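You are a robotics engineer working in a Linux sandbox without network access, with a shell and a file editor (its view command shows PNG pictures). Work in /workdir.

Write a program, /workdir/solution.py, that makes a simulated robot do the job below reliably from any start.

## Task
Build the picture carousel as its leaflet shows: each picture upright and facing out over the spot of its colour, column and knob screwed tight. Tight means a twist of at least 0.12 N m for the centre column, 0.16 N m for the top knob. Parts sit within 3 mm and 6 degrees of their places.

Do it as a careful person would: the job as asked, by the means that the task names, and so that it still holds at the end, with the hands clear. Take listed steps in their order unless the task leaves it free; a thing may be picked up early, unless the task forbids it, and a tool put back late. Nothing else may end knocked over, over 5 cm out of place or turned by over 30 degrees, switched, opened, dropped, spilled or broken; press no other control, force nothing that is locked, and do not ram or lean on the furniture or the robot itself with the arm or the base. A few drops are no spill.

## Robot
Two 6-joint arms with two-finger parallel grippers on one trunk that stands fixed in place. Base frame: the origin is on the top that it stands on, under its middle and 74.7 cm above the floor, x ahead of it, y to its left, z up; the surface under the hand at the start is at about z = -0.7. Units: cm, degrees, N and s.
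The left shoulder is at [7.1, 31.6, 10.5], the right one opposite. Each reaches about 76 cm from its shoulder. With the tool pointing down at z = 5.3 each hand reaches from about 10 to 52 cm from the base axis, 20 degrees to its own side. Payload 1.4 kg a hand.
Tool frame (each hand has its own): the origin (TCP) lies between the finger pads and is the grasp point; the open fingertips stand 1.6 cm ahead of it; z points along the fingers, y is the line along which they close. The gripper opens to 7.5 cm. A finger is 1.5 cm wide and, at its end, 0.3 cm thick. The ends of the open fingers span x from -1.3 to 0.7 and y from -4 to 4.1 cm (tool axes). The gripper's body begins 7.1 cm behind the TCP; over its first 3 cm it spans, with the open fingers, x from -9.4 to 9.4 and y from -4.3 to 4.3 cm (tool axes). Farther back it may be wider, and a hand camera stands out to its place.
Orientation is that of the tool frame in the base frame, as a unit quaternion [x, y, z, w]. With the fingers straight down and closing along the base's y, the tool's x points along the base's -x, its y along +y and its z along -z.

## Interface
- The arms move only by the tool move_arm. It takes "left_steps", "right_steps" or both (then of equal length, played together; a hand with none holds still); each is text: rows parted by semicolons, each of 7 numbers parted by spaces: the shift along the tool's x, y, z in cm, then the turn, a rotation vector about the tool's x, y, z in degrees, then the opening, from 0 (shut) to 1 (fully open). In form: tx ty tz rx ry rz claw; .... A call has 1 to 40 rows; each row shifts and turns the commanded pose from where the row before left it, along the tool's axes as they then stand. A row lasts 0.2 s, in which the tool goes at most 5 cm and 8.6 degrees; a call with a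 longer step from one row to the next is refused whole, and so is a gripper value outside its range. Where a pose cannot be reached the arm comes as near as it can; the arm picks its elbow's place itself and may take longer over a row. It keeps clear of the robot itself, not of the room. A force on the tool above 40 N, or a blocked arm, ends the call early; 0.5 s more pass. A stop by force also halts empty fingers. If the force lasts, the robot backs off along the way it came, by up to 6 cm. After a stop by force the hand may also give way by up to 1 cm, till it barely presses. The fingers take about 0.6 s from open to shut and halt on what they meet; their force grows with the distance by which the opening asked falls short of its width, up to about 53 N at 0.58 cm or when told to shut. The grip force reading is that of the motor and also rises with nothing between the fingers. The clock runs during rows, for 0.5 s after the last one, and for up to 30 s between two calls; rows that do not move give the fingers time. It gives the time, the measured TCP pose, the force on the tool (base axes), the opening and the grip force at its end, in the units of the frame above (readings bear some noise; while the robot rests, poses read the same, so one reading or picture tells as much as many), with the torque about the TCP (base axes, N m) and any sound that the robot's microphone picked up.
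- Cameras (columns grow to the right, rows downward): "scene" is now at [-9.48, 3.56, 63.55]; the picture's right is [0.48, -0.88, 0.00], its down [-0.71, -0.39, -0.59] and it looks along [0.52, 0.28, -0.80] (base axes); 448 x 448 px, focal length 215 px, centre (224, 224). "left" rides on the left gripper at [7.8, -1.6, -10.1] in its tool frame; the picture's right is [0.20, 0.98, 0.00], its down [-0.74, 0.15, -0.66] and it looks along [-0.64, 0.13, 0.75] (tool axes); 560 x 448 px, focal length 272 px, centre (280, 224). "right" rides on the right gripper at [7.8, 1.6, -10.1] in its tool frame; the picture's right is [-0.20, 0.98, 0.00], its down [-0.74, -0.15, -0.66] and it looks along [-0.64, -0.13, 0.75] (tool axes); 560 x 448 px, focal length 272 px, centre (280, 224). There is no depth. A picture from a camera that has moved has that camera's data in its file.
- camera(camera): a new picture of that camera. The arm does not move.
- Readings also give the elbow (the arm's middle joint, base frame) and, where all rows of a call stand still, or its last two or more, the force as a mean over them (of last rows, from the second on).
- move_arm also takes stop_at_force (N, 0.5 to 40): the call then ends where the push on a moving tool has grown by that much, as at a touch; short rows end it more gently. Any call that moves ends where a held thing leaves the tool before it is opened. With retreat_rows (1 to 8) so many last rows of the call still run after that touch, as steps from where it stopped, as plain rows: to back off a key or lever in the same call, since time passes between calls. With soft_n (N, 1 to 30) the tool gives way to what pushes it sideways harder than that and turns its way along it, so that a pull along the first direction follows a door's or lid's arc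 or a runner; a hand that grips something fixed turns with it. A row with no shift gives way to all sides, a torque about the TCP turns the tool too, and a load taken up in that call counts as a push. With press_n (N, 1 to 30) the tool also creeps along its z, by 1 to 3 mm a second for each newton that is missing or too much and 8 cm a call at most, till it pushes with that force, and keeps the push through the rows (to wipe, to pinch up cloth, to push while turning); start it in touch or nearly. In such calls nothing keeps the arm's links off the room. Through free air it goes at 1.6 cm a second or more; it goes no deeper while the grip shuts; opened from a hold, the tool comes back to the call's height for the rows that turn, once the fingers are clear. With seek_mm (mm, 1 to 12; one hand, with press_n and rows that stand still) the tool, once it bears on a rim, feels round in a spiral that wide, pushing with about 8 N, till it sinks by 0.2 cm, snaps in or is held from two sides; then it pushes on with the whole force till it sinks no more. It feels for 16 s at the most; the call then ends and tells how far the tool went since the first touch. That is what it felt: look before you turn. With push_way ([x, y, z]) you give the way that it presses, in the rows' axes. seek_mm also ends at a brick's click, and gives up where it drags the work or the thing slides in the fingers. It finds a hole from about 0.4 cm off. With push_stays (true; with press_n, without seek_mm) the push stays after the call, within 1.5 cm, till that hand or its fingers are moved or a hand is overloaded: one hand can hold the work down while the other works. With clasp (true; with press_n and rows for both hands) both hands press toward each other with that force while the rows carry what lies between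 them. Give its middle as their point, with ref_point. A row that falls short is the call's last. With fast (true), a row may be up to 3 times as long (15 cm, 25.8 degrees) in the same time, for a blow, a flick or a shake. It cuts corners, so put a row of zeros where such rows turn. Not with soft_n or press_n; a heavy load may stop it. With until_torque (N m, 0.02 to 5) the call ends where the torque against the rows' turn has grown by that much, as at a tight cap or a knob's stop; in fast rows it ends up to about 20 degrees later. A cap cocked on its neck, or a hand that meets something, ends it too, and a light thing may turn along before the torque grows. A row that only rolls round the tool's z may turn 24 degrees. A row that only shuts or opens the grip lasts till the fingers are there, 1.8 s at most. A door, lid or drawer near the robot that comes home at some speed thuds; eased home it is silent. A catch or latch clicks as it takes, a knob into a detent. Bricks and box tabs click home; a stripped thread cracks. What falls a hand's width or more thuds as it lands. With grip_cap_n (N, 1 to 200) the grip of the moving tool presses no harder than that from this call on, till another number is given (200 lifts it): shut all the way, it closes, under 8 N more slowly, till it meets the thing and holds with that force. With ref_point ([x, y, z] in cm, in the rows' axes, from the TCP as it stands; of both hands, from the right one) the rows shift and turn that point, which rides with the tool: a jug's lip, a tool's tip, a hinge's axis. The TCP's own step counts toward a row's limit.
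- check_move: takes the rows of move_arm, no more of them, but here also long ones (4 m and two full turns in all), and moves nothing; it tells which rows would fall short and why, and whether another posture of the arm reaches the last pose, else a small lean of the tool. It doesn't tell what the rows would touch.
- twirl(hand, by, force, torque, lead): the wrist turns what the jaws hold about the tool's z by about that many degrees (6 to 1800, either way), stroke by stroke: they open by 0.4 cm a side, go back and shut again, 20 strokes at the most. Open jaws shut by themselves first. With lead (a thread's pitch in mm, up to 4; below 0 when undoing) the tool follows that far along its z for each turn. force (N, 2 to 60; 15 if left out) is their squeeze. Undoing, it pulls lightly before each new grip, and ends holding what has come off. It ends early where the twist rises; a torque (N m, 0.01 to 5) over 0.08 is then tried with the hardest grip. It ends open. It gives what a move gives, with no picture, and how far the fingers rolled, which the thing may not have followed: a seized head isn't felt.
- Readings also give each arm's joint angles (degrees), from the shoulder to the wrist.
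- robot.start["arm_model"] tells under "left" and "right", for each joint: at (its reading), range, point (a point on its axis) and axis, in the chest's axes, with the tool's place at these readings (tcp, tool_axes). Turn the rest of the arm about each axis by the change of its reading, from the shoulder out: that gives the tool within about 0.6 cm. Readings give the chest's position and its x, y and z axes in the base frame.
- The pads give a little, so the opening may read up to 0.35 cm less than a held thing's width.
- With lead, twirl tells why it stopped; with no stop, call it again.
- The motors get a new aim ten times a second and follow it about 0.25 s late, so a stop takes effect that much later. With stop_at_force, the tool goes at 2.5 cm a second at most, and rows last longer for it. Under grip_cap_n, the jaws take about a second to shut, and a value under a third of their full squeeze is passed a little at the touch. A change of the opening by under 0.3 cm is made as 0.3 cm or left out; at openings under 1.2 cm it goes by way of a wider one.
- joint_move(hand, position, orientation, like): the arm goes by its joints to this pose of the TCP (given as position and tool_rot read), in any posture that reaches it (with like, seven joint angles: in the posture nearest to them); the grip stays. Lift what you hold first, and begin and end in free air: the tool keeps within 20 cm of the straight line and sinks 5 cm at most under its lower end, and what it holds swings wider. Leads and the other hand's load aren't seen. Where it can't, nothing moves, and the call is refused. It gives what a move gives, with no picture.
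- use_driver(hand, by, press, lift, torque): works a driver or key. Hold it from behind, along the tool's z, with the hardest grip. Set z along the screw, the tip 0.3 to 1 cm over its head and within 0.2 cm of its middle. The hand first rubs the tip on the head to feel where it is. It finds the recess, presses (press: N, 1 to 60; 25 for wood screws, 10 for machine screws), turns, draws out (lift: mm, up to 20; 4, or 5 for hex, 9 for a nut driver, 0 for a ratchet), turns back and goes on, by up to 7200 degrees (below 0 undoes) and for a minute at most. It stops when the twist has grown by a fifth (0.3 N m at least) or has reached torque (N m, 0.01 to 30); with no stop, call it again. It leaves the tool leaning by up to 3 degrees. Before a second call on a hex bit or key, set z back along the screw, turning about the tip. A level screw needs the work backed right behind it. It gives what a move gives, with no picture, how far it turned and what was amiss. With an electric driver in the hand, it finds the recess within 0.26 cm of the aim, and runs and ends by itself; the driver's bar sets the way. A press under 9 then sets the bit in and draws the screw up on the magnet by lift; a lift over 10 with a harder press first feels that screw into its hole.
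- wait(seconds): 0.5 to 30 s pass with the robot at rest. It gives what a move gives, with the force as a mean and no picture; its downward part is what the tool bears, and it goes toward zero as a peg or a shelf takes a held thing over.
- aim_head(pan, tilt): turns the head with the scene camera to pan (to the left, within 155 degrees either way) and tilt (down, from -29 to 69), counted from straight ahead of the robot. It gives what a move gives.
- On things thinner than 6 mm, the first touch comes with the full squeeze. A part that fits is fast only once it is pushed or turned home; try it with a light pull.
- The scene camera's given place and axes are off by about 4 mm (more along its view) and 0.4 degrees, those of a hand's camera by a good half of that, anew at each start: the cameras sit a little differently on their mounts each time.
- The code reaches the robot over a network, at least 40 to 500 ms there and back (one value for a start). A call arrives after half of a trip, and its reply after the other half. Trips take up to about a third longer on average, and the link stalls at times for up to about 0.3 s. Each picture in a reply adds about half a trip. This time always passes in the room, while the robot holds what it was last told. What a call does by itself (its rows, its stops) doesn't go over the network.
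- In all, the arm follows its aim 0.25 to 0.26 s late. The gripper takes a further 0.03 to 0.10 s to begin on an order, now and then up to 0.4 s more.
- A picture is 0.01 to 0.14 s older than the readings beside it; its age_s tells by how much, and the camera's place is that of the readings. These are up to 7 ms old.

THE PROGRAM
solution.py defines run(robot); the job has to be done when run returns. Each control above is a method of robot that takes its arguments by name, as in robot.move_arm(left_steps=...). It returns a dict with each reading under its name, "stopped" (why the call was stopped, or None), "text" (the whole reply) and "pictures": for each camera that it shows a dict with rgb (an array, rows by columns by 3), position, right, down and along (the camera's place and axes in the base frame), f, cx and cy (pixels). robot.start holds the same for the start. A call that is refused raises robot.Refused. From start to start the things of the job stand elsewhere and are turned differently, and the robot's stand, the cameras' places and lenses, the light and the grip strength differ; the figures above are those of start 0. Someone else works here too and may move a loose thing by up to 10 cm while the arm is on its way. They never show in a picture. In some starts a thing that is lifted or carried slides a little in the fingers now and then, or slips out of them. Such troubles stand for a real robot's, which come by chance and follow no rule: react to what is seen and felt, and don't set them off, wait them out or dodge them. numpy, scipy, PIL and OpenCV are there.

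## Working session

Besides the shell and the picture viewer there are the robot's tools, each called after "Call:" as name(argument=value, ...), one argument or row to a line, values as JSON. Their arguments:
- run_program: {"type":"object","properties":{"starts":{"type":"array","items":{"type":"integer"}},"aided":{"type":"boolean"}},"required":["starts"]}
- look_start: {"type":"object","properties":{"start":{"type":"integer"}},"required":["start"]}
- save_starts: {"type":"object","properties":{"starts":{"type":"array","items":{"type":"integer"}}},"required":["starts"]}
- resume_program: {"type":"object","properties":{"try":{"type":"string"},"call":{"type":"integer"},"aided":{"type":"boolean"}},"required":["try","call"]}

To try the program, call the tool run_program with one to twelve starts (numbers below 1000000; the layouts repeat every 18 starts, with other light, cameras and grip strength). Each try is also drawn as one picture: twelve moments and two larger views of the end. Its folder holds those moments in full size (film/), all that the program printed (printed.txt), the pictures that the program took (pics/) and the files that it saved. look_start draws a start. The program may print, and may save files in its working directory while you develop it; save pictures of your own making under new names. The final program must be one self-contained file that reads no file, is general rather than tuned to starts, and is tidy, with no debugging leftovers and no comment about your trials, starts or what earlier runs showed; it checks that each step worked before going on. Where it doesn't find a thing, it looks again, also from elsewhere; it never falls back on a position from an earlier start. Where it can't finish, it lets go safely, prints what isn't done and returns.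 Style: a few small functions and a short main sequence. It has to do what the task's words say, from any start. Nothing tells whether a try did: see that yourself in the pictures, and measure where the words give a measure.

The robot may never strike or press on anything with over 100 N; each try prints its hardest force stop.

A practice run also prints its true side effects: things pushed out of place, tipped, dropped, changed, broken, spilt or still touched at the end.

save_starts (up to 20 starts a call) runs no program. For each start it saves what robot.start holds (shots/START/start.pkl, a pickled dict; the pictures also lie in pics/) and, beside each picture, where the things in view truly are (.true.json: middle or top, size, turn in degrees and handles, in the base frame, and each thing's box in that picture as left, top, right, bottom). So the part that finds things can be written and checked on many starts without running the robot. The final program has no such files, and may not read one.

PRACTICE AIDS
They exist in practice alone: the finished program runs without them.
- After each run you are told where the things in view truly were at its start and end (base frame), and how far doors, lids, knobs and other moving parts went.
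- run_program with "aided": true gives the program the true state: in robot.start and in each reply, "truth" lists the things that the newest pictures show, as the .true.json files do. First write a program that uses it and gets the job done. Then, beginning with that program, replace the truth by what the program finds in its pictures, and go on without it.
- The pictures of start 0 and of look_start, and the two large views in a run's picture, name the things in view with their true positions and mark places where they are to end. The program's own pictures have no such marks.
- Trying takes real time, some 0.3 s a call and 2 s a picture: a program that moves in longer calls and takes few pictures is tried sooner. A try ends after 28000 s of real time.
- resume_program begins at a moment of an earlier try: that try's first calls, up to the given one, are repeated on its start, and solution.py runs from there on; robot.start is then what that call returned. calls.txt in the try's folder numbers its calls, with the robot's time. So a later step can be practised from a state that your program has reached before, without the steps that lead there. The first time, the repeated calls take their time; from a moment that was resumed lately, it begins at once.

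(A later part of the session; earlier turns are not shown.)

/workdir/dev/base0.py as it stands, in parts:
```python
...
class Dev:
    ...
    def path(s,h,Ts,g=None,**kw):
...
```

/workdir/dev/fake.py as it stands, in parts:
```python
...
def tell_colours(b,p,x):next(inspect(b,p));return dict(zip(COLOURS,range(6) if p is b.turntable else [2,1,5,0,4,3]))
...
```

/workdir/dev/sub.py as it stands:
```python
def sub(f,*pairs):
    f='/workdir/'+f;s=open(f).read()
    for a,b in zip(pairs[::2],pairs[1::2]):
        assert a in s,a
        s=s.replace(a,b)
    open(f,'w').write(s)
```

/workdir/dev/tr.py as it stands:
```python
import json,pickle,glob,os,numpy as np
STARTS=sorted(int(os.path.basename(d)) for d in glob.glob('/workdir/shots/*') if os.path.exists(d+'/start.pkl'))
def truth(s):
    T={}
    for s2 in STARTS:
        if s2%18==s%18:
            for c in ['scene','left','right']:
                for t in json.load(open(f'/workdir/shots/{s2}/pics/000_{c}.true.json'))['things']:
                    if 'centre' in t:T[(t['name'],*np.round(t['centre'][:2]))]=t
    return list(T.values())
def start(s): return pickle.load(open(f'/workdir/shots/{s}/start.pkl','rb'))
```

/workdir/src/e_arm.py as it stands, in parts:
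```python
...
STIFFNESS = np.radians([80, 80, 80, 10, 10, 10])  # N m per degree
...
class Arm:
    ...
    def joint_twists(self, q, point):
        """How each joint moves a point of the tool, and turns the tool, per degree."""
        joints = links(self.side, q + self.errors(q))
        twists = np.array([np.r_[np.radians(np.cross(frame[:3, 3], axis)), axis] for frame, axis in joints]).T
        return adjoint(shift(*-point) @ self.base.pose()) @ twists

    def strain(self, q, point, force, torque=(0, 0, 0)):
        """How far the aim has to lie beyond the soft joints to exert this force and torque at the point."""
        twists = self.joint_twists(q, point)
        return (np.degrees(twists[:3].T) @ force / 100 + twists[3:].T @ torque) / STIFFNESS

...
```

```bash
cd /workdir; ls src dev; wc -l src/*; grep -n "def strain" -A22 src/e_arm.py; grep -n "strain(" src/*.py; grep -n "tell_colours" dev/fake.py src/*.py
```

```text
dev:
at.py
base0.py
c_parts_old.py
cal.pkl
cal1.py
cal2.pkl
cal2.py
crop.py
dbg0.py
e1.py
e10.py
e11.py
e12.py
e13.py
e14.py
e15.py
e16.py
e2.py
e3.py
e4.py
e5.py
e6.py
e7.py
e8.py
e9.py
fake.py
ff.py
ff2.py
ff3.py
fitshape.py
fk.sh
fs2.py
g1.py
g2.py
g3.py
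go.sh
lib.py
mk.sh
mont.py
o.sh
rep.py
rp.py
s.sh
src_032
src_042
stands.py
sub.py
sv.py
sv2.py
sv3.py
sv4.py
t.py
tq.py
tr.py
vis0.py
zoom.py

src:
a_math.py
b_shape.py
c_parts.py
d_see.py
e_arm.py
f_cell.py
g_hand.py
h_job.py
  129 src/a_math.py
   69 src/b_shape.py
   35 src/c_parts.py
  248 src/d_see.py
  181 src/e_arm.py
  327 src/f_cell.py
  279 src/g_hand.py
  512 src/h_job.py
 1780 total
110:    def strain(self, q, point, force, torque=(0, 0, 0)):
111-        """How far the aim has to lie beyond the soft joints to exert this force and torque at the point."""
112-        twists = self.joint_twists(q, point)
113-        return (np.degrees(twists[:3].T) @ force / 100 + twists[3:].T @ torque) / STIFFNESS
114-
115-    def picture(self):
116-        picture = self.robot.camera(camera=self.name)["pictures"][self.name]
117-        self.read_pose(camera_pose(picture) @ inv(to_pose(MOUNTS[self.name])))
118-        self.wobble = np.zeros(6)
119-        self.belief.forget(self.index[12:], WOBBLE)
120-        return picture
121-
122-    def rows_to(self, aim, pace):
123-        """Rows along the straight way of the joints, at this share of the top speed."""
124-        for count in range(1, 400):
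125-            poses = forward(self.side, np.linspace(self.aim, aim, count + 1))
126-            steps = np.array([to_twist(step) for step in inv(poses[:-1]) @ poses[1:]])
127-            if norm(steps[:, :3], axis=1).max() < 4.9 * pace and norm(steps[:, 3:], axis=1).max() < 8.5 * pace:
128-                break
129-        self.aim = aim
130-        return [" ".join(f"{value:.5f}" for value in [*step, self.opening / FULL_GAP]) for step in steps]
131-
132-    def send(self, aims, pace=1.0):
src/e_arm.py:110:    def strain(self, q, point, force, torque=(0, 0, 0)):
src/g_hand.py:242:        aim = q + arm.strain(q, goal[:3, 3], drag * way - 1.3 * UP) + 0.8 * STICTION * np.clip((q - arm.q) / 0.2, -1, 1)
src/g_hand.py:249:    push = arm.strain(q, arm.pose(q)[:3, 3], -1.5 * UP)
src/g_hand.py:269:    middle = arm.q + arm.strain(arm.q, arm.pose()[:3, 3], -force * UP)
src/h_job.py:309:    goals = [q + arm.strain(q, centre, -push * UP) for q, push in zip(way, forces)]
src/h_job.py:360:        arm.move([q + arm.strain(q, column.pose()[:3, 3], -3 * UP) for q in arm.solve(column.pose() @ turns @ grasp)])
src/h_job.py:394:        arm.move([q + arm.strain(q, pose[:3, 3], -force * UP) for q, pose in zip(way, trail)], 0.2)
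dev/fake.py:37:def tell_colours(b,p,x):next(inspect(b,p));return dict(zip(COLOURS,range(6) if p is b.turntable else [2,1,5,0,4,3]))
src/h_job.py:410:def tell_colours(bench, part, patches, orders):
src/h_job.py:469:    spots = persist(tell_colours, bench, table, dots, [np.roll(range(6), turn) for turn in range(6)])
src/h_job.py:470:    pictures = persist(tell_colours, bench, bench.picture_rack, borders, list(permutations(range(6))))
```

```bash
cd /workdir/dev; python3 - <<'E'
import os
os.chdir('/workdir')
import sys; sys.path.insert(0,'dev')
from sub import sub
sub('src/e_arm.py','''    def strain(self, q, point, force, torque=(0, 0, 0)):
        """How far the aim has to lie beyond the soft joints to exert this force and torque at the point."""
        twists = self.joint_twists(q, point)
        return (np.degrees(twists[:3].T) @ force / 100 + twists[3:].T @ torque) / STIFFNESS
''','''    def strain(self, q, point, force):
        """How far the aim has to lie beyond the soft joints to exert this force at the point."""
        return np.degrees(self.joint_twists(q, point)[:3].T) @ force / 100 / STIFFNESS
''')
sub('dev/fake.py','def tell_colours(b,p,x):','def tell_colours(b,p,x,o):')
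E
cd /workdir; cat dev/go.sh; cat dev/fk.sh; sh dev/go.sh e13 -; time sh dev/fk.sh 0 | tail -8
```

```text
# usage: go.sh e9 FAKESTART|- [RUN/checkpoint]
cd /workdir; sh dev/mk.sh; cat dev/lib.py dev/$1.py > solution.py
if [ -n "$3" ]; then python3 -c "
import zlib,base64;print('CHECK=',base64.b64encode(zlib.compress(open('/workdir/runs/$3.pkl','rb').read())))" >> solution.py; grep "SAVE $(basename $3) " runs/$(dirname $3)/out.txt; fi
if [ "$2" != - ]; then cd /tmp/f; (cat /workdir/solution.py /workdir/dev/fake.py; echo "DBG['log']=0;run(Fake($2))") > f.py; OMP_NUM_THREADS=1 python3 f.py; tail -n ${N:-3} out.txt | cut -c1-200; fi
# fk.sh START : kinematic dry run of solution.py
mkdir -p /tmp/f$1; cd /tmp/f$1; rm -f *; (cat /workdir/solution.py /workdir/dev/fake.py; echo "DBG['log']=0;run(Fake($1))") > f.py; OMP_NUM_THREADS=1 python3 f.py
echo "$1: $(grep -oE 'TAKE.*pitch [-0-9]*|COST ([6-9]|[0-9][0-9])\.|Try.*|[A-Za-z]*Error.*|Giving.*' out.txt | sed -E 's/ t=[0-9.]+ call=[0-9]+//; s/TAKE (...)[a-z]* (.)[a-z]* pitch /\1.\2/' | cut -c1-80| tr '\n' ' ') arcs $(grep -oE ' s [0-9]+' out.txt | uniq | tr -d '\n')"
0: gli.l10 gli.l10 gli.l15 tur.l10 col.l10 col.l10 pos.l10 pos.l10 pos.l10 pos.l10 pos.l10 pos.l15 col.l5 col.l5 pic.l18 col.l5 col.l5 pic.r25 pic.l15 col.l5 pic.l15 col.l5 pic.l25 col.l5 pic.l15 roo.l15 col.l15 kno.l20  arcs  s 17 s 31 s 11 s 2 s 21
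real	0m50.578s
user	0m49.580s
sys	0m1.210s
```

```bash
cd /workdir; cat src/a_math.py src/b_shape.py src/c_parts.py src/d_see.py
```

```text
"""Builds the picture carousel with two arms.

All parts are known shapes whose edges are fitted in the pictures. One Kalman filter holds their
poses together with the errors of the arms and cameras. Lengths are in cm, angles in degrees, and
z = 0 is the table top.
"""
from collections import namedtuple
from contextlib import suppress
from itertools import islice, permutations

import cv2
import numpy as np
from numpy.linalg import inv, norm
from scipy.optimize import linear_sum_assignment
from scipy.spatial import ConvexHull
from scipy.spatial.transform import Rotation


class Trouble(Exception):
    """A step did not work out."""
    part = None


class Missing(Trouble):
    def __init__(self, part):
        super().__init__(f"the {part.name} is not where it was")
        self.part = part


# ---------------------------------------------------------------- poses

def rot(axis, degrees):
    angle = np.radians(degrees)
    i, j = {"x": (1, 2), "y": (2, 0), "z": (0, 1)}[axis]
    pose = np.zeros(np.shape(angle) + (4, 4)) + np.eye(4)
    pose[..., i, i] = pose[..., j, j] = np.cos(angle)
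    pose[..., j, i], pose[..., i, j] = np.sin(angle), -np.sin(angle)
    return pose


def shift(x=0.0, y=0.0, z=0.0):
    place = np.stack(np.broadcast_arrays(x, y, z), -1)
    pose = np.zeros(place.shape[:-1] + (4, 4)) + np.eye(4)
    pose[..., :3, 3] = place
    return pose


def to_pose(twist):
    pose = shift(*twist[:3])
    pose[:3, :3] = Rotation.from_rotvec(twist[3:], degrees=True).as_matrix()
    return pose


def to_twist(pose):
    return np.r_[pose[:3, 3], Rotation.from_matrix(pose[:3, :3]).as_rotvec(degrees=True)]


def adjoint(pose):
    """Carries a small twist from the frame at `pose` to the frame that `pose` is given in."""
    turn = pose[:3, :3]
    return np.block([[turn, np.radians(np.cross(pose[:3, 3], turn.T).T)], [np.zeros((3, 3)), turn]])


def apply(pose, points):
    return points @ np.swapaxes(pose[..., :3, :3], -1, -2) + pose[..., None, :3, 3]


def yaw_of(pose):
    return np.degrees(np.arctan2(pose[..., 1, 0], pose[..., 0, 0]))


def tilt_of(pose):
    return np.degrees(np.arccos(np.clip(pose[..., 2, 2], -1, 1)))


def wrap(angle, period=360):
    return (angle + period / 2) % period - period / 2


def unit(vectors):
    return vectors / (norm(vectors, axis=-1, keepdims=True) + 1e-12)


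# ---------------------------------------------------------------- arm kinematics, from the arm's own base

TOOL = shift(16.63, 0, -4.4) @ rot("y", 90)
LINK_MASSES = [(0, (0, 0, 0)), (1.4, (0, 0, 13)), (1.0, (12, 0, 5)), (0.45, (5, 0, 2)), (0.4, (1, 0, 0)), (0.7, (6, 0, -4))]


def links(side, q):
    """The frame and the axis of each joint."""
    chain = [((0, 0, 10.5), "z", -side, 0), ((2, 0, 0), "y", 1, 0), ((0, 0, 26.4), "y", 1, 90),
             ((24.5, 0, 6), "y", 1, 0), ((7.4, 0, 0), "z", side, 90), ((0, 0, 0), "x", -side, 0)]
    frame, result = np.eye(4), []
    for j, (offset, axis, sign, zero) in enumerate(chain):
        frame = frame @ shift(*offset) @ rot(axis, sign * (q[..., j] - zero))
        result.append((frame, sign * frame[..., :3, "xyz".index(axis)]))
    return result


def forward(side, q):
    return links(side, q)[-1][0] @ TOOL


def inverse(side, pose):
    """Joint angles for a tool pose; where it is out of reach the elbow comes out straight."""
    wrist = pose @ inv(TOOL)
    x, y, z = np.moveaxis(wrist[..., :3, 3], -1, 0)
    heading = np.arctan2(y, x)
    turn = rot("z", -np.degrees(heading)) @ wrist
    pitch = np.arctan2(-turn[..., 2, 0], turn[..., 0, 0])
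    out, up = np.hypot(x, y) - 2 - 7.4 * np.cos(pitch), z - 10.5 + 7.4 * np.sin(pitch)
    upper, fore = 26.4, np.hypot(24.5, 6)
    bend = np.arccos(np.clip((out ** 2 + up ** 2 - upper ** 2 - fore ** 2) / (2 * upper * fore), -1, 1))
    shoulder = np.arctan2(out, up) - np.arctan2(fore * np.sin(bend), upper + fore * np.cos(bend))
    elbow = bend + np.arctan2(6, 24.5)
    swing = np.pi / 2 + side * np.arcsin(np.clip(turn[..., 1, 0], -1, 1))
    roll = side * np.arctan2(turn[..., 1, 2], turn[..., 1, 1])
    return np.degrees(np.stack([-side * heading, shoulder, elbow, pitch + np.pi / 2 - shoulder - elbow, swing, roll], -1))


def gravity_torques(side, q):
    mass, moment, torques = 0, 0, []
    for (frame, axis), (kilos, centre) in zip(links(side, q)[::-1], LINK_MASSES[::-1]):
        mass, moment = mass + kilos, moment + kilos * (frame @ [*centre, 1])[..., :3]
        torques.append((np.cross(moment - mass * frame[..., :3, 3], [0, 0, -0.0981]) * axis).sum(-1))
    return np.stack(torques[::-1], -1)


# ---------------------------------------------------------------- shapes

def ring(count, radius, phase=0.0, centre=(0, 0)):
    angle = np.radians(phase + np.arange(count) * 360 / count)
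    return np.c_[np.cos(angle), np.sin(angle)] * radius + centre


def oblong(length, width):
    return np.array([[1, 1], [-1, 1], [-1, -1], [1, -1]]) * [length / 2, width / 2]


def at_height(outline, z):
    return np.c_[outline, np.full(len(outline), z)]


def solid(corners):
    """The planes of a convex body, always sixteen of them."""
    planes = ConvexHull(corners).equations
    return np.resize(planes[np.unique(planes.round(4) + 0.0, axis=0, return_index=True)[1]], (16, 4))


def distance_to(solids, points):
    """About how far each point lies outside the nearest of the solids."""
    heights = points @ solids[..., :3].reshape(-1, 3).T + solids[..., 3].ravel()
    return heights.reshape(*points.shape[:-1], -1, 16).max(-1).min(-1)


class Shape:
    """Convex solids, and samples of their edges: point, direction and the normals of both faces."""

    def __init__(self, period, step=0.5, least=0.33):
        self.period, self.step, self.least = period, step, least  # least: the share of its edges that a close view has to show
        self.edges, self.solids = np.zeros((0, 4, 3)), np.zeros((0, 16, 4))

    def line(self, a, b, one, other):
        count = max(1, int(norm(b - a) / self.step))
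        samples = [[a + (b - a) * (i + 0.7) / (count + 0.4), unit(b - a), one, other] for i in range(count)]
        self.edges = np.concatenate([self.edges, samples])

    def marks(self, outlines, z):
        for outline in outlines:
            corners = at_height(outline, z)
            for a, b in zip(corners, np.roll(corners, -1, 0)):
                self.line(a, b, UP, UP)
        return self

    def dish(self, outline, bottom, top):
        """A dish in one colour shows the foot of its near wall and the top of its far wall."""
        corners = at_height(outline, 0)
        for a, b in zip(corners, np.roll(corners, -1, 0)):
            for z, normal in (bottom, np.cross(b - a, UP)), (top, np.cross(a - b, UP)):
                self.line(a + z * UP, b + z * UP, unit(normal), unit(normal))
        floor = at_height(oblong(*np.ptp(outline, axis=0) - 0.5), 0)
        self.solids = np.array([solid(np.r_[floor, floor + 0.4 * UP])])
        return self

    def prism(self, outline, bottom, top):
        corners, rise = at_height(outline, bottom), UP * (top - bottom)
        normals = unit(np.cross(np.roll(corners, -1, 0) - corners, UP))
        for a, b, normal, before in zip(corners, np.roll(corners, -1, 0), normals, np.roll(normals, 1, 0)):
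            self.line(a, b, normal, -UP)
            self.line(a + rise, b + rise, normal, UP)
            self.line(a, a + rise, normal, before)
        coarse = corners[::-(-len(corners) // 14)]
        self.solids = np.concatenate([self.solids, [solid(np.r_[coarse, coarse + rise])]])
        return self


UP = np.array([0.0, 0.0, 1.0])
COLOURS = {"red": 0, "yellow": 50, "green": 125, "blue": 220, "orange": 25, "purple": 278}  # hues, in the spots' order
SOCKETS, SPOTS, POCKETS = ring(6, 6.61), ring(6, 6.57, 30), ring(3, 4.2)

FOOT = Shape(120).prism(ring(48, 5.99), 0, 2.0).prism(ring(10, 0.4), 2.0, 2.9).marks([ring(14, 0.77, 0, c) for c in POCKETS], 2.0)
GLIDE = Shape(0).prism(ring(14, 0.7), 0.08, 1.02)
TURNTABLE = (Shape(60).prism(ring(6, 8.3), 0, 1.75).prism(ring(24, 1.39), 1.75, 3.5).prism(ring(10, 0.33), 3.5, 4.45)
             .marks([ring(3, 0.92, 180 + 60 * k, c) for k, c in enumerate(SOCKETS)] + [ring(10, 0.53, 0, c) for c in SPOTS], 1.75))
COLUMN = Shape(45, 0.4).prism(ring(8, 1.2, 22.5), 0, 6.95).prism(ring(10, 0.38), 6.95, 10.32)
POST = Shape(120).prism(ring(6, 1.097, 30), 1.02, 9.68).prism(ring(10, 0.13), 9.68, 10.33)
for face in at_height(ring(3, 1), 0):
    for lip in (0.95 * face + 0.19 * np.cross(UP, face), 0.95 * face - 0.19 * np.cross(UP, face)):
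        POST.line(lip + 1.3 * UP, lip + 9 * UP, face, face)
PICTURE = Shape(360).prism(oblong(5.6, 0.3), 0, 8.6)  # it faces along its -y
ROOF = (Shape(60).prism(ring(6, 8.3), 0, 0.6).prism(ring(24, 1.48), 0.6, 1.8)
        .marks([ring(10, 0.39, 0, c) for c in SOCKETS], 0.6).marks([ring(10, 0.42)], 1.8))
COLLAR = Shape(0, least=0.46).prism(ring(20, 1.1), 0, 0.9).marks([ring(10, 0.45)], 0.9)
KNOB = Shape(0, least=0.4).prism(ring(24, 1.29), 0.03, 1.8).marks([ring(24, 1.13)], 1.95)
HOLES, SLOTS = [(x, y) for x in (-2.4, 2.4) for y in (-4.8, 0, 4.8)], [(x, y) for x in (-6.2, 0, 6.2) for y in (-4.4, 4.4)]
POST_RACK = Shape(180, 0.75).prism(oblong(10, 15), 0, 1.6).marks([oblong(1.53, 1.53) + hole for hole in HOLES], 1.6)
PICTURE_RACK = Shape(180, 0.8).prism(oblong(16, 17), 0, 1.6).marks([oblong(0.4, 5.8) + slot for slot in SLOTS], 1.6)
TRAY = Shape(180, 0.8).dish(np.concatenate([ring(12, 0.85, 90 * k, c)[:4] for k, c in enumerate(oblong(6.6, 20.05))]), 0.25, 1.1)
LEAFLET = Shape(360, 1.0).prism(oblong(0.4, 42), 0.3, 30)

OPEN_FINGERS = Shape(0, 0.2)  # their outline, in the tool's frame
for mirror in ([1, 1, 1], [1, -1, 1]):
    corners = np.array([(0.63, 5.89, -4.3), (0.67, 4.53, -1.17), (0.68, 4.03, 1.54), (0.68, 3.75, 1.54), (-0.55, 3.8, 1.62),
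                        (-3.93, 3.64, -3.63)]) * mirror
    for a, b in zip(corners, corners[1:]):
        OPEN_FINGERS.line(a, b, -UP, -UP)
FINGER = np.array([solid([(x, y, z) for z, xs, ys in sections for x in xs for y in ys]) for sections in (
    [(1.7, (-0.6, 0.8), (-0.08, 0.4)), (-1.3, (-2.7, 0.9), (0.0, 0.85))],
    [(-1.3, (-2.7, 0.9), (0.0, 0.9)), (-7.0, (-8.5, 1.3), (0.2, 3.3))])])
PALM = np.array([solid([(x, y, z) for x in (-9.4, 0.6) for y in (-6, 6) for z in (-6.3, -25)])])


# ---------------------------------------------------------------- what is believed

class Belief:
    """A Kalman filter over the errors of everything that has signed up with it."""

    def __init__(self):
        self.covariance, self.owners = np.zeros((0, 0)), []

    def sign_up(self, owner, count):
        size = len(self.covariance)
        self.covariance = np.pad(self.covariance, (0, count))
        self.owners.append(owner)
        return np.arange(size, size + count)

    def forget(self, index, doubt):
        self.covariance[index, :] = self.covariance[:, index] = 0
        self.loosen(index, doubt)

    def loosen(self, index, doubt):
        self.covariance[index, index] += np.square(doubt)

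    def update(self, offset, information, jacobian, spread):
        cross = self.covariance @ jacobian.T
        step = cross @ np.linalg.solve(spread, offset)
        shrink = cross @ information @ inv(np.eye(len(offset)) + spread @ information) @ cross.T
        self.covariance -= (shrink + shrink.T) / 2
        for owner in self.owners:
            owner.correct(step[owner.index])


class Frame:
    """An uncertain pose on another frame, on an arm or, without a parent, on the table."""

    def __init__(self, belief, parent, local, doubt):
        self.belief, self.index = belief, belief.sign_up(self, 6)
        self.put(parent, local, doubt)

    def put(self, parent, local, doubt):
        self.parent, self.local = parent, local
        self.belief.forget(self.index, doubt)

    def loosen(self, doubt):
        self.belief.loosen(self.index, doubt)

    def correct(self, step):
        self.local = self.local @ to_pose(step)

    def pose(self):
        return self.parent.pose() @ self.local if self.parent else self.local

    def jacobian(self):
        jacobian = self.parent.jacobian() if self.parent else np.zeros((6, len(self.belief.covariance)))
        jacobian[:, self.index] = adjoint(self.pose())
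        return jacobian


class Part(Frame):
    def __init__(self, belief, name, shape, parent, local, doubt):
        super().__init__(belief, parent, local, doubt)
        self.name, self.shape, self.origin = name, shape, None

    def family(self):
        """This part and all that rests on it."""
        return [self] + [part for child in self.belief.owners if child.parent is self for part in child.family()]

    def solids(self):
        return self.shape.solids @ inv(self.pose())


# ---------------------------------------------------------------- seeing

def moved(pose, edges):
    edges = edges @ pose[:3, :3].T
    edges[:, 0] += pose[:3, 3]
    return edges


def hidden(points, eye, solids):
    """Which points have a solid between themselves and the eye."""
    near = solids[..., :3] @ points.T + solids[..., 3:] + 0.03
    far = (solids[..., :3] @ eye + solids[..., 3])[..., None]
    crossing = near / (near - far + 1e-12)
    enter = np.where(near > far, crossing, 0).max(1, initial=0)
    leave = np.where(near > far, 1, crossing).min(1, initial=1)
    return (enter < leave).any(0)


def sample(image, pixels):
    return cv2.remap(image, pixels.astype(np.float32), None, cv2.INTER_LINEAR)


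class View:
    """One picture, in which parts are found by their edges."""

    def __init__(self, picture, camera, covered):
        self.camera, self.covered, self.rgb = camera, covered, picture["rgb"]
        self.focal, self.centre = picture["f"], np.array([picture["cx"], picture["cy"]]) - 0.5
        smooth = cv2.GaussianBlur(self.rgb.astype(np.float32), (0, 0), 0.6)
        dx, dy = cv2.Scharr(smooth, -1, 1, 0) / 32, cv2.Scharr(smooth, -1, 0, 1) / 32
        grain = 1.5 + 1.5 * np.median(norm(np.hypot(dx, dy), axis=2))
        self.dx, self.dy = dx / grain, dy / grain
        self.evidence = np.array([self.edges_across(angle) for angle in np.arange(8) * np.pi / 8])

    def edges_across(self, angle):
        across = norm(self.dx * float(np.cos(angle)) + self.dy * float(np.sin(angle)), axis=2)
        along = norm(self.dy * float(np.cos(angle)) - self.dx * float(np.sin(angle)), axis=2)
        strength = np.maximum(across - 1.5 * along, 0) ** 2
        evidence = cv2.GaussianBlur(cv2.dilate(strength / (strength + 1), np.ones((3, 3))), (0, 0), 1.3)
        return np.pad(evidence[1:-1, 1:-1], 1, constant_values=0.2)

    def project(self, points):
        return points[..., :2] / np.maximum(points[..., 2:], 0.5) * self.focal + self.centre

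    def trace(self, pose, edges):
        """Pixels of the edge samples, and the directions across them, for a pose before the camera."""
        pixels = self.project(apply(pose, edges[:, 0]))
        along = self.project(apply(pose, edges[:, 0] + 0.01 * edges[:, 1])) - pixels
        return pixels, along[..., ::-1] * [-1, 1]

    def shows(self, points):
        camera = self.camera.pose()
        pixels = self.project(apply(inv(camera), points))
        inside = ((pixels > 4) & (pixels < np.array(self.rgb.shape[1::-1]) - 5)).all(1)
        inside[inside] = ~self.covered(points[inside], self.camera)
        return inside

    def visible_edges(self, part):
        if part.shape is OPEN_FINGERS:
            return part.shape.edges
        edges = np.concatenate([moved(member.pose(), member.shape.edges) for member in part.family()])
        sight = unit(self.camera.pose()[:3, 3] - edges[:, 0])
        facing = (edges[:, 2:] * sight[:, None]).sum(2) > 0
        bend = (edges[:, 2] * edges[:, 3]).sum(1)
        edges = edges[np.where((bend > 0.8) & (bend < 0.9999), facing[:, 0] != facing[:, 1], facing.any(1))]
        return moved(inv(part.pose()), edges[self.shows(edges[:, 0])])

    def motion(self, pose, edges):
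        """How far each sample moves across its edge, in pixels, for a small twist of the part."""
        points, across = apply(pose, edges[:, 0]), unit(self.trace(pose, edges)[1])
        slope = np.c_[across, -(across * points[:, :2]).sum(1) / points[:, 2]] * self.focal / points[:, 2:] @ pose[:3, :3]
        return np.c_[slope, np.radians(np.cross(edges[:, 0], slope))]

    def rate(self, pose, edges, twists):
        poses = shift(*twists[:, :3].T)
        poses[:, :3, :3] = Rotation.from_rotvec(twists[:, 3:], degrees=True).as_matrix()
        pixels, across = self.trace(pose @ poses, edges)
        column, row = np.moveaxis((pixels + 0.5).astype(int).clip(0, np.array(self.rgb.shape[1::-1]) - 1), -1, 0)
        sector = (np.arctan2(across[..., 1], across[..., 0]) * (8 / np.pi) + 8.5).astype(int) % 8
        return self.evidence[sector, row, column].mean(1)

    def search(self, pose, edges, spread):
        """The twist within the doubt that puts most samples near an edge of the picture."""
        random, root = np.random.default_rng(0), np.linalg.cholesky(spread)
        edges = edges[random.permutation(len(edges))[:110]]
        _, sizes, axes = np.linalg.svd(self.motion(pose, edges) @ root / np.sqrt(len(edges)), full_matrices=False)
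        count = int(np.clip(12 * np.prod(np.maximum(1, 1.2 * sizes)), 100, 60000))
        draws = np.r_[np.zeros((1, 6)), random.normal(size=(count, 6)) * np.minimum(1.3, 2 * sizes)]
        for pixels in (2.5, 1.5, 0.8, 0):
            twists = draws @ axes @ root.T
            scores = np.concatenate([self.rate(pose, edges, chunk) for chunk in np.array_split(twists, len(twists) // 2000 + 1)])
            order = np.argsort(0.003 * (draws ** 2).sum(1) - scores)[:3 + count // 300]
            near = np.repeat(draws[order], 25, 0)
            draws = np.r_[draws[order], near + random.normal(size=near.shape) * np.minimum(pixels / (sizes + 1e-9), np.minimum(0.6, sizes))]
        return twists[order[0]]

    def snap(self, pixels, across, span):
        """Distance from each pixel to the best edge across it, and how clear that edge is."""
        steps = np.arange(-span - 1, span + 1.1, 0.5)
        line = pixels[:, None] + across[:, None] * steps[:, None]
        dx, dy, (nx, ny) = sample(self.dx, line), sample(self.dy, line), across.T[:, :, None, None]
        strength, askew = norm(dx * nx + dy * ny, axis=2), norm(dy * nx - dx * ny, axis=2)
        inner = strength[:, 2:-2]
        clear = (inner >= strength[:, 1:-3]) * (inner > strength[:, 3:-1]) * (inner > 1.5 * askew[:, 2:-2]) * inner ** 2 / (inner ** 2 + 1)
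        best = (clear * inner / (inner + 2) * np.exp(-(steps[2:-2] / span) ** 2)).argmax(1)
        rows = np.arange(len(pixels))
        before, peak, after = strength[rows, best], strength[rows, best + 2], strength[rows, best + 4]
        between = np.clip(0.5 * (before - after) / np.minimum(before - 2 * peak + after, -1e-3), -0.6, 0.6)
        return steps[best + 2] + between, clear[rows, best]

    def refine(self, pose, edges, spread, twist):
        """Pulls the samples onto edges. Gives the share that fits, the twist and its information."""
        for span in (4, 3, 2, 2, 1.5):
            trial = pose @ to_pose(twist)
            pixels, across = self.trace(trial, edges)
            gaps, clear = self.snap(pixels, unit(across), span)
            slopes, step = self.motion(trial, edges), np.zeros(6)
            for _ in range(3):
                weights = clear / (1 + ((gaps - slopes @ step) * 3 / span) ** 2)
                information = slopes.T * weights @ slopes / 0.6 ** 2
                step = np.linalg.solve(information + inv(spread), slopes.T * weights @ gaps / 0.6 ** 2 - inv(spread) @ twist)
            twist = to_twist(to_pose(twist) @ to_pose(step))
        return (clear * np.exp(-(gaps - slopes @ step) ** 2 / 1.5)).mean(), twist, information

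    def match(self, part):
        """The share of the part's visible edges that is found, and the measurement that they give."""
        edges = self.visible_edges(part)
        if len(edges) < 8:
            return 0.0, None
        pose = inv(self.camera.pose()) @ part.pose()
        jacobian = adjoint(inv(part.pose())) @ (part.jacobian() - self.camera.jacobian())
        spread = jacobian @ part.belief.covariance @ jacobian.T + np.diag([0.015] * 3 + [0.1] * 3) ** 2
        sight = inv(pose)[:3, 3] - edges[:, 0].mean(0)
        spread[:3, :3] += np.outer(sight, sight) * (0.15 * norm(sight) / self.focal / (0.2 + norm(edges[:, 0, :2].std(0)))) ** 2
        fits = [self.refine(pose, edges, spread, twist) for twist in (np.zeros(6), self.search(pose, edges, spread))]
        share, twist, information = max(fits, key=lambda fit: fit[0] - 0.004 * fit[1] @ inv(spread) @ fit[1])
        return share, (twist, information, jacobian, spread)

    def fit(self, part, least=0.4):
        """Fits the part, and learns from it if at least that share of its edges is found."""
        share, measurement = self.match(part)
        if share >= least:
            part.belief.update(*measurement)
        return share >= least

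    def pixels(self, points):
        return self.project(apply(inv(self.camera.pose()), points))

    def balanced(self):
        """The picture without its colour cast: its palest parts are taken to be white."""
        image = self.rgb.astype(np.float32) + 4
        pale = image.min(2)
        return image / image[pale >= np.percentile(pale, 97)].mean(0)

    def hue(self, points):
        """The hue at those of the points that are in view; not a number if none is."""
        points = points[self.shows(points)]
        if not len(points):
            return np.nan
        red, green, blue = np.median(sample(self.balanced(), self.pixels(points)[None])[0], 0)
        return np.degrees(np.arctan2(np.sqrt(3) * (green - blue), 2 * red - green - blue))

    def end_of_colour(self, points):
        """The number of the point in this row at which the colour of its first quarter ends."""
        strip = sample(self.rgb.astype(np.float32), self.pixels(points)[None])[0] + 10
        tone = np.log(strip / np.median(strip[:len(strip) // 4], 0))
        rough = np.cumsum(np.minimum(norm(tone - 0.6 * tone.mean(1, keepdims=True), axis=1), 0.3) - 0.15).argmin()
        change = np.pad(norm(strip[6:] - strip[:-6], axis=1), 3)
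        return np.argmax((1 + change) * (abs(np.arange(len(strip)) - rough - 4) < 8))

    def likeness(self, paint, points, size):
        """How well the colour in a patch of that size around each point fits the paint."""
        red, green, blue = np.moveaxis(np.log(self.balanced()), 2, 0)
        tone = np.dstack([red - green, blue - green, (red + green + blue) / 3])
        fits = np.exp(-0.5 * (((tone - paint[0]) / paint[1]) ** 2).sum(2)).astype(np.float32)
        blur = size * self.focal / np.median(norm(points - self.camera.pose()[:3, 3], axis=1))
        return sample(cv2.GaussianBlur(fits, (0, 0), blur), self.pixels(points)[None])[0]
```

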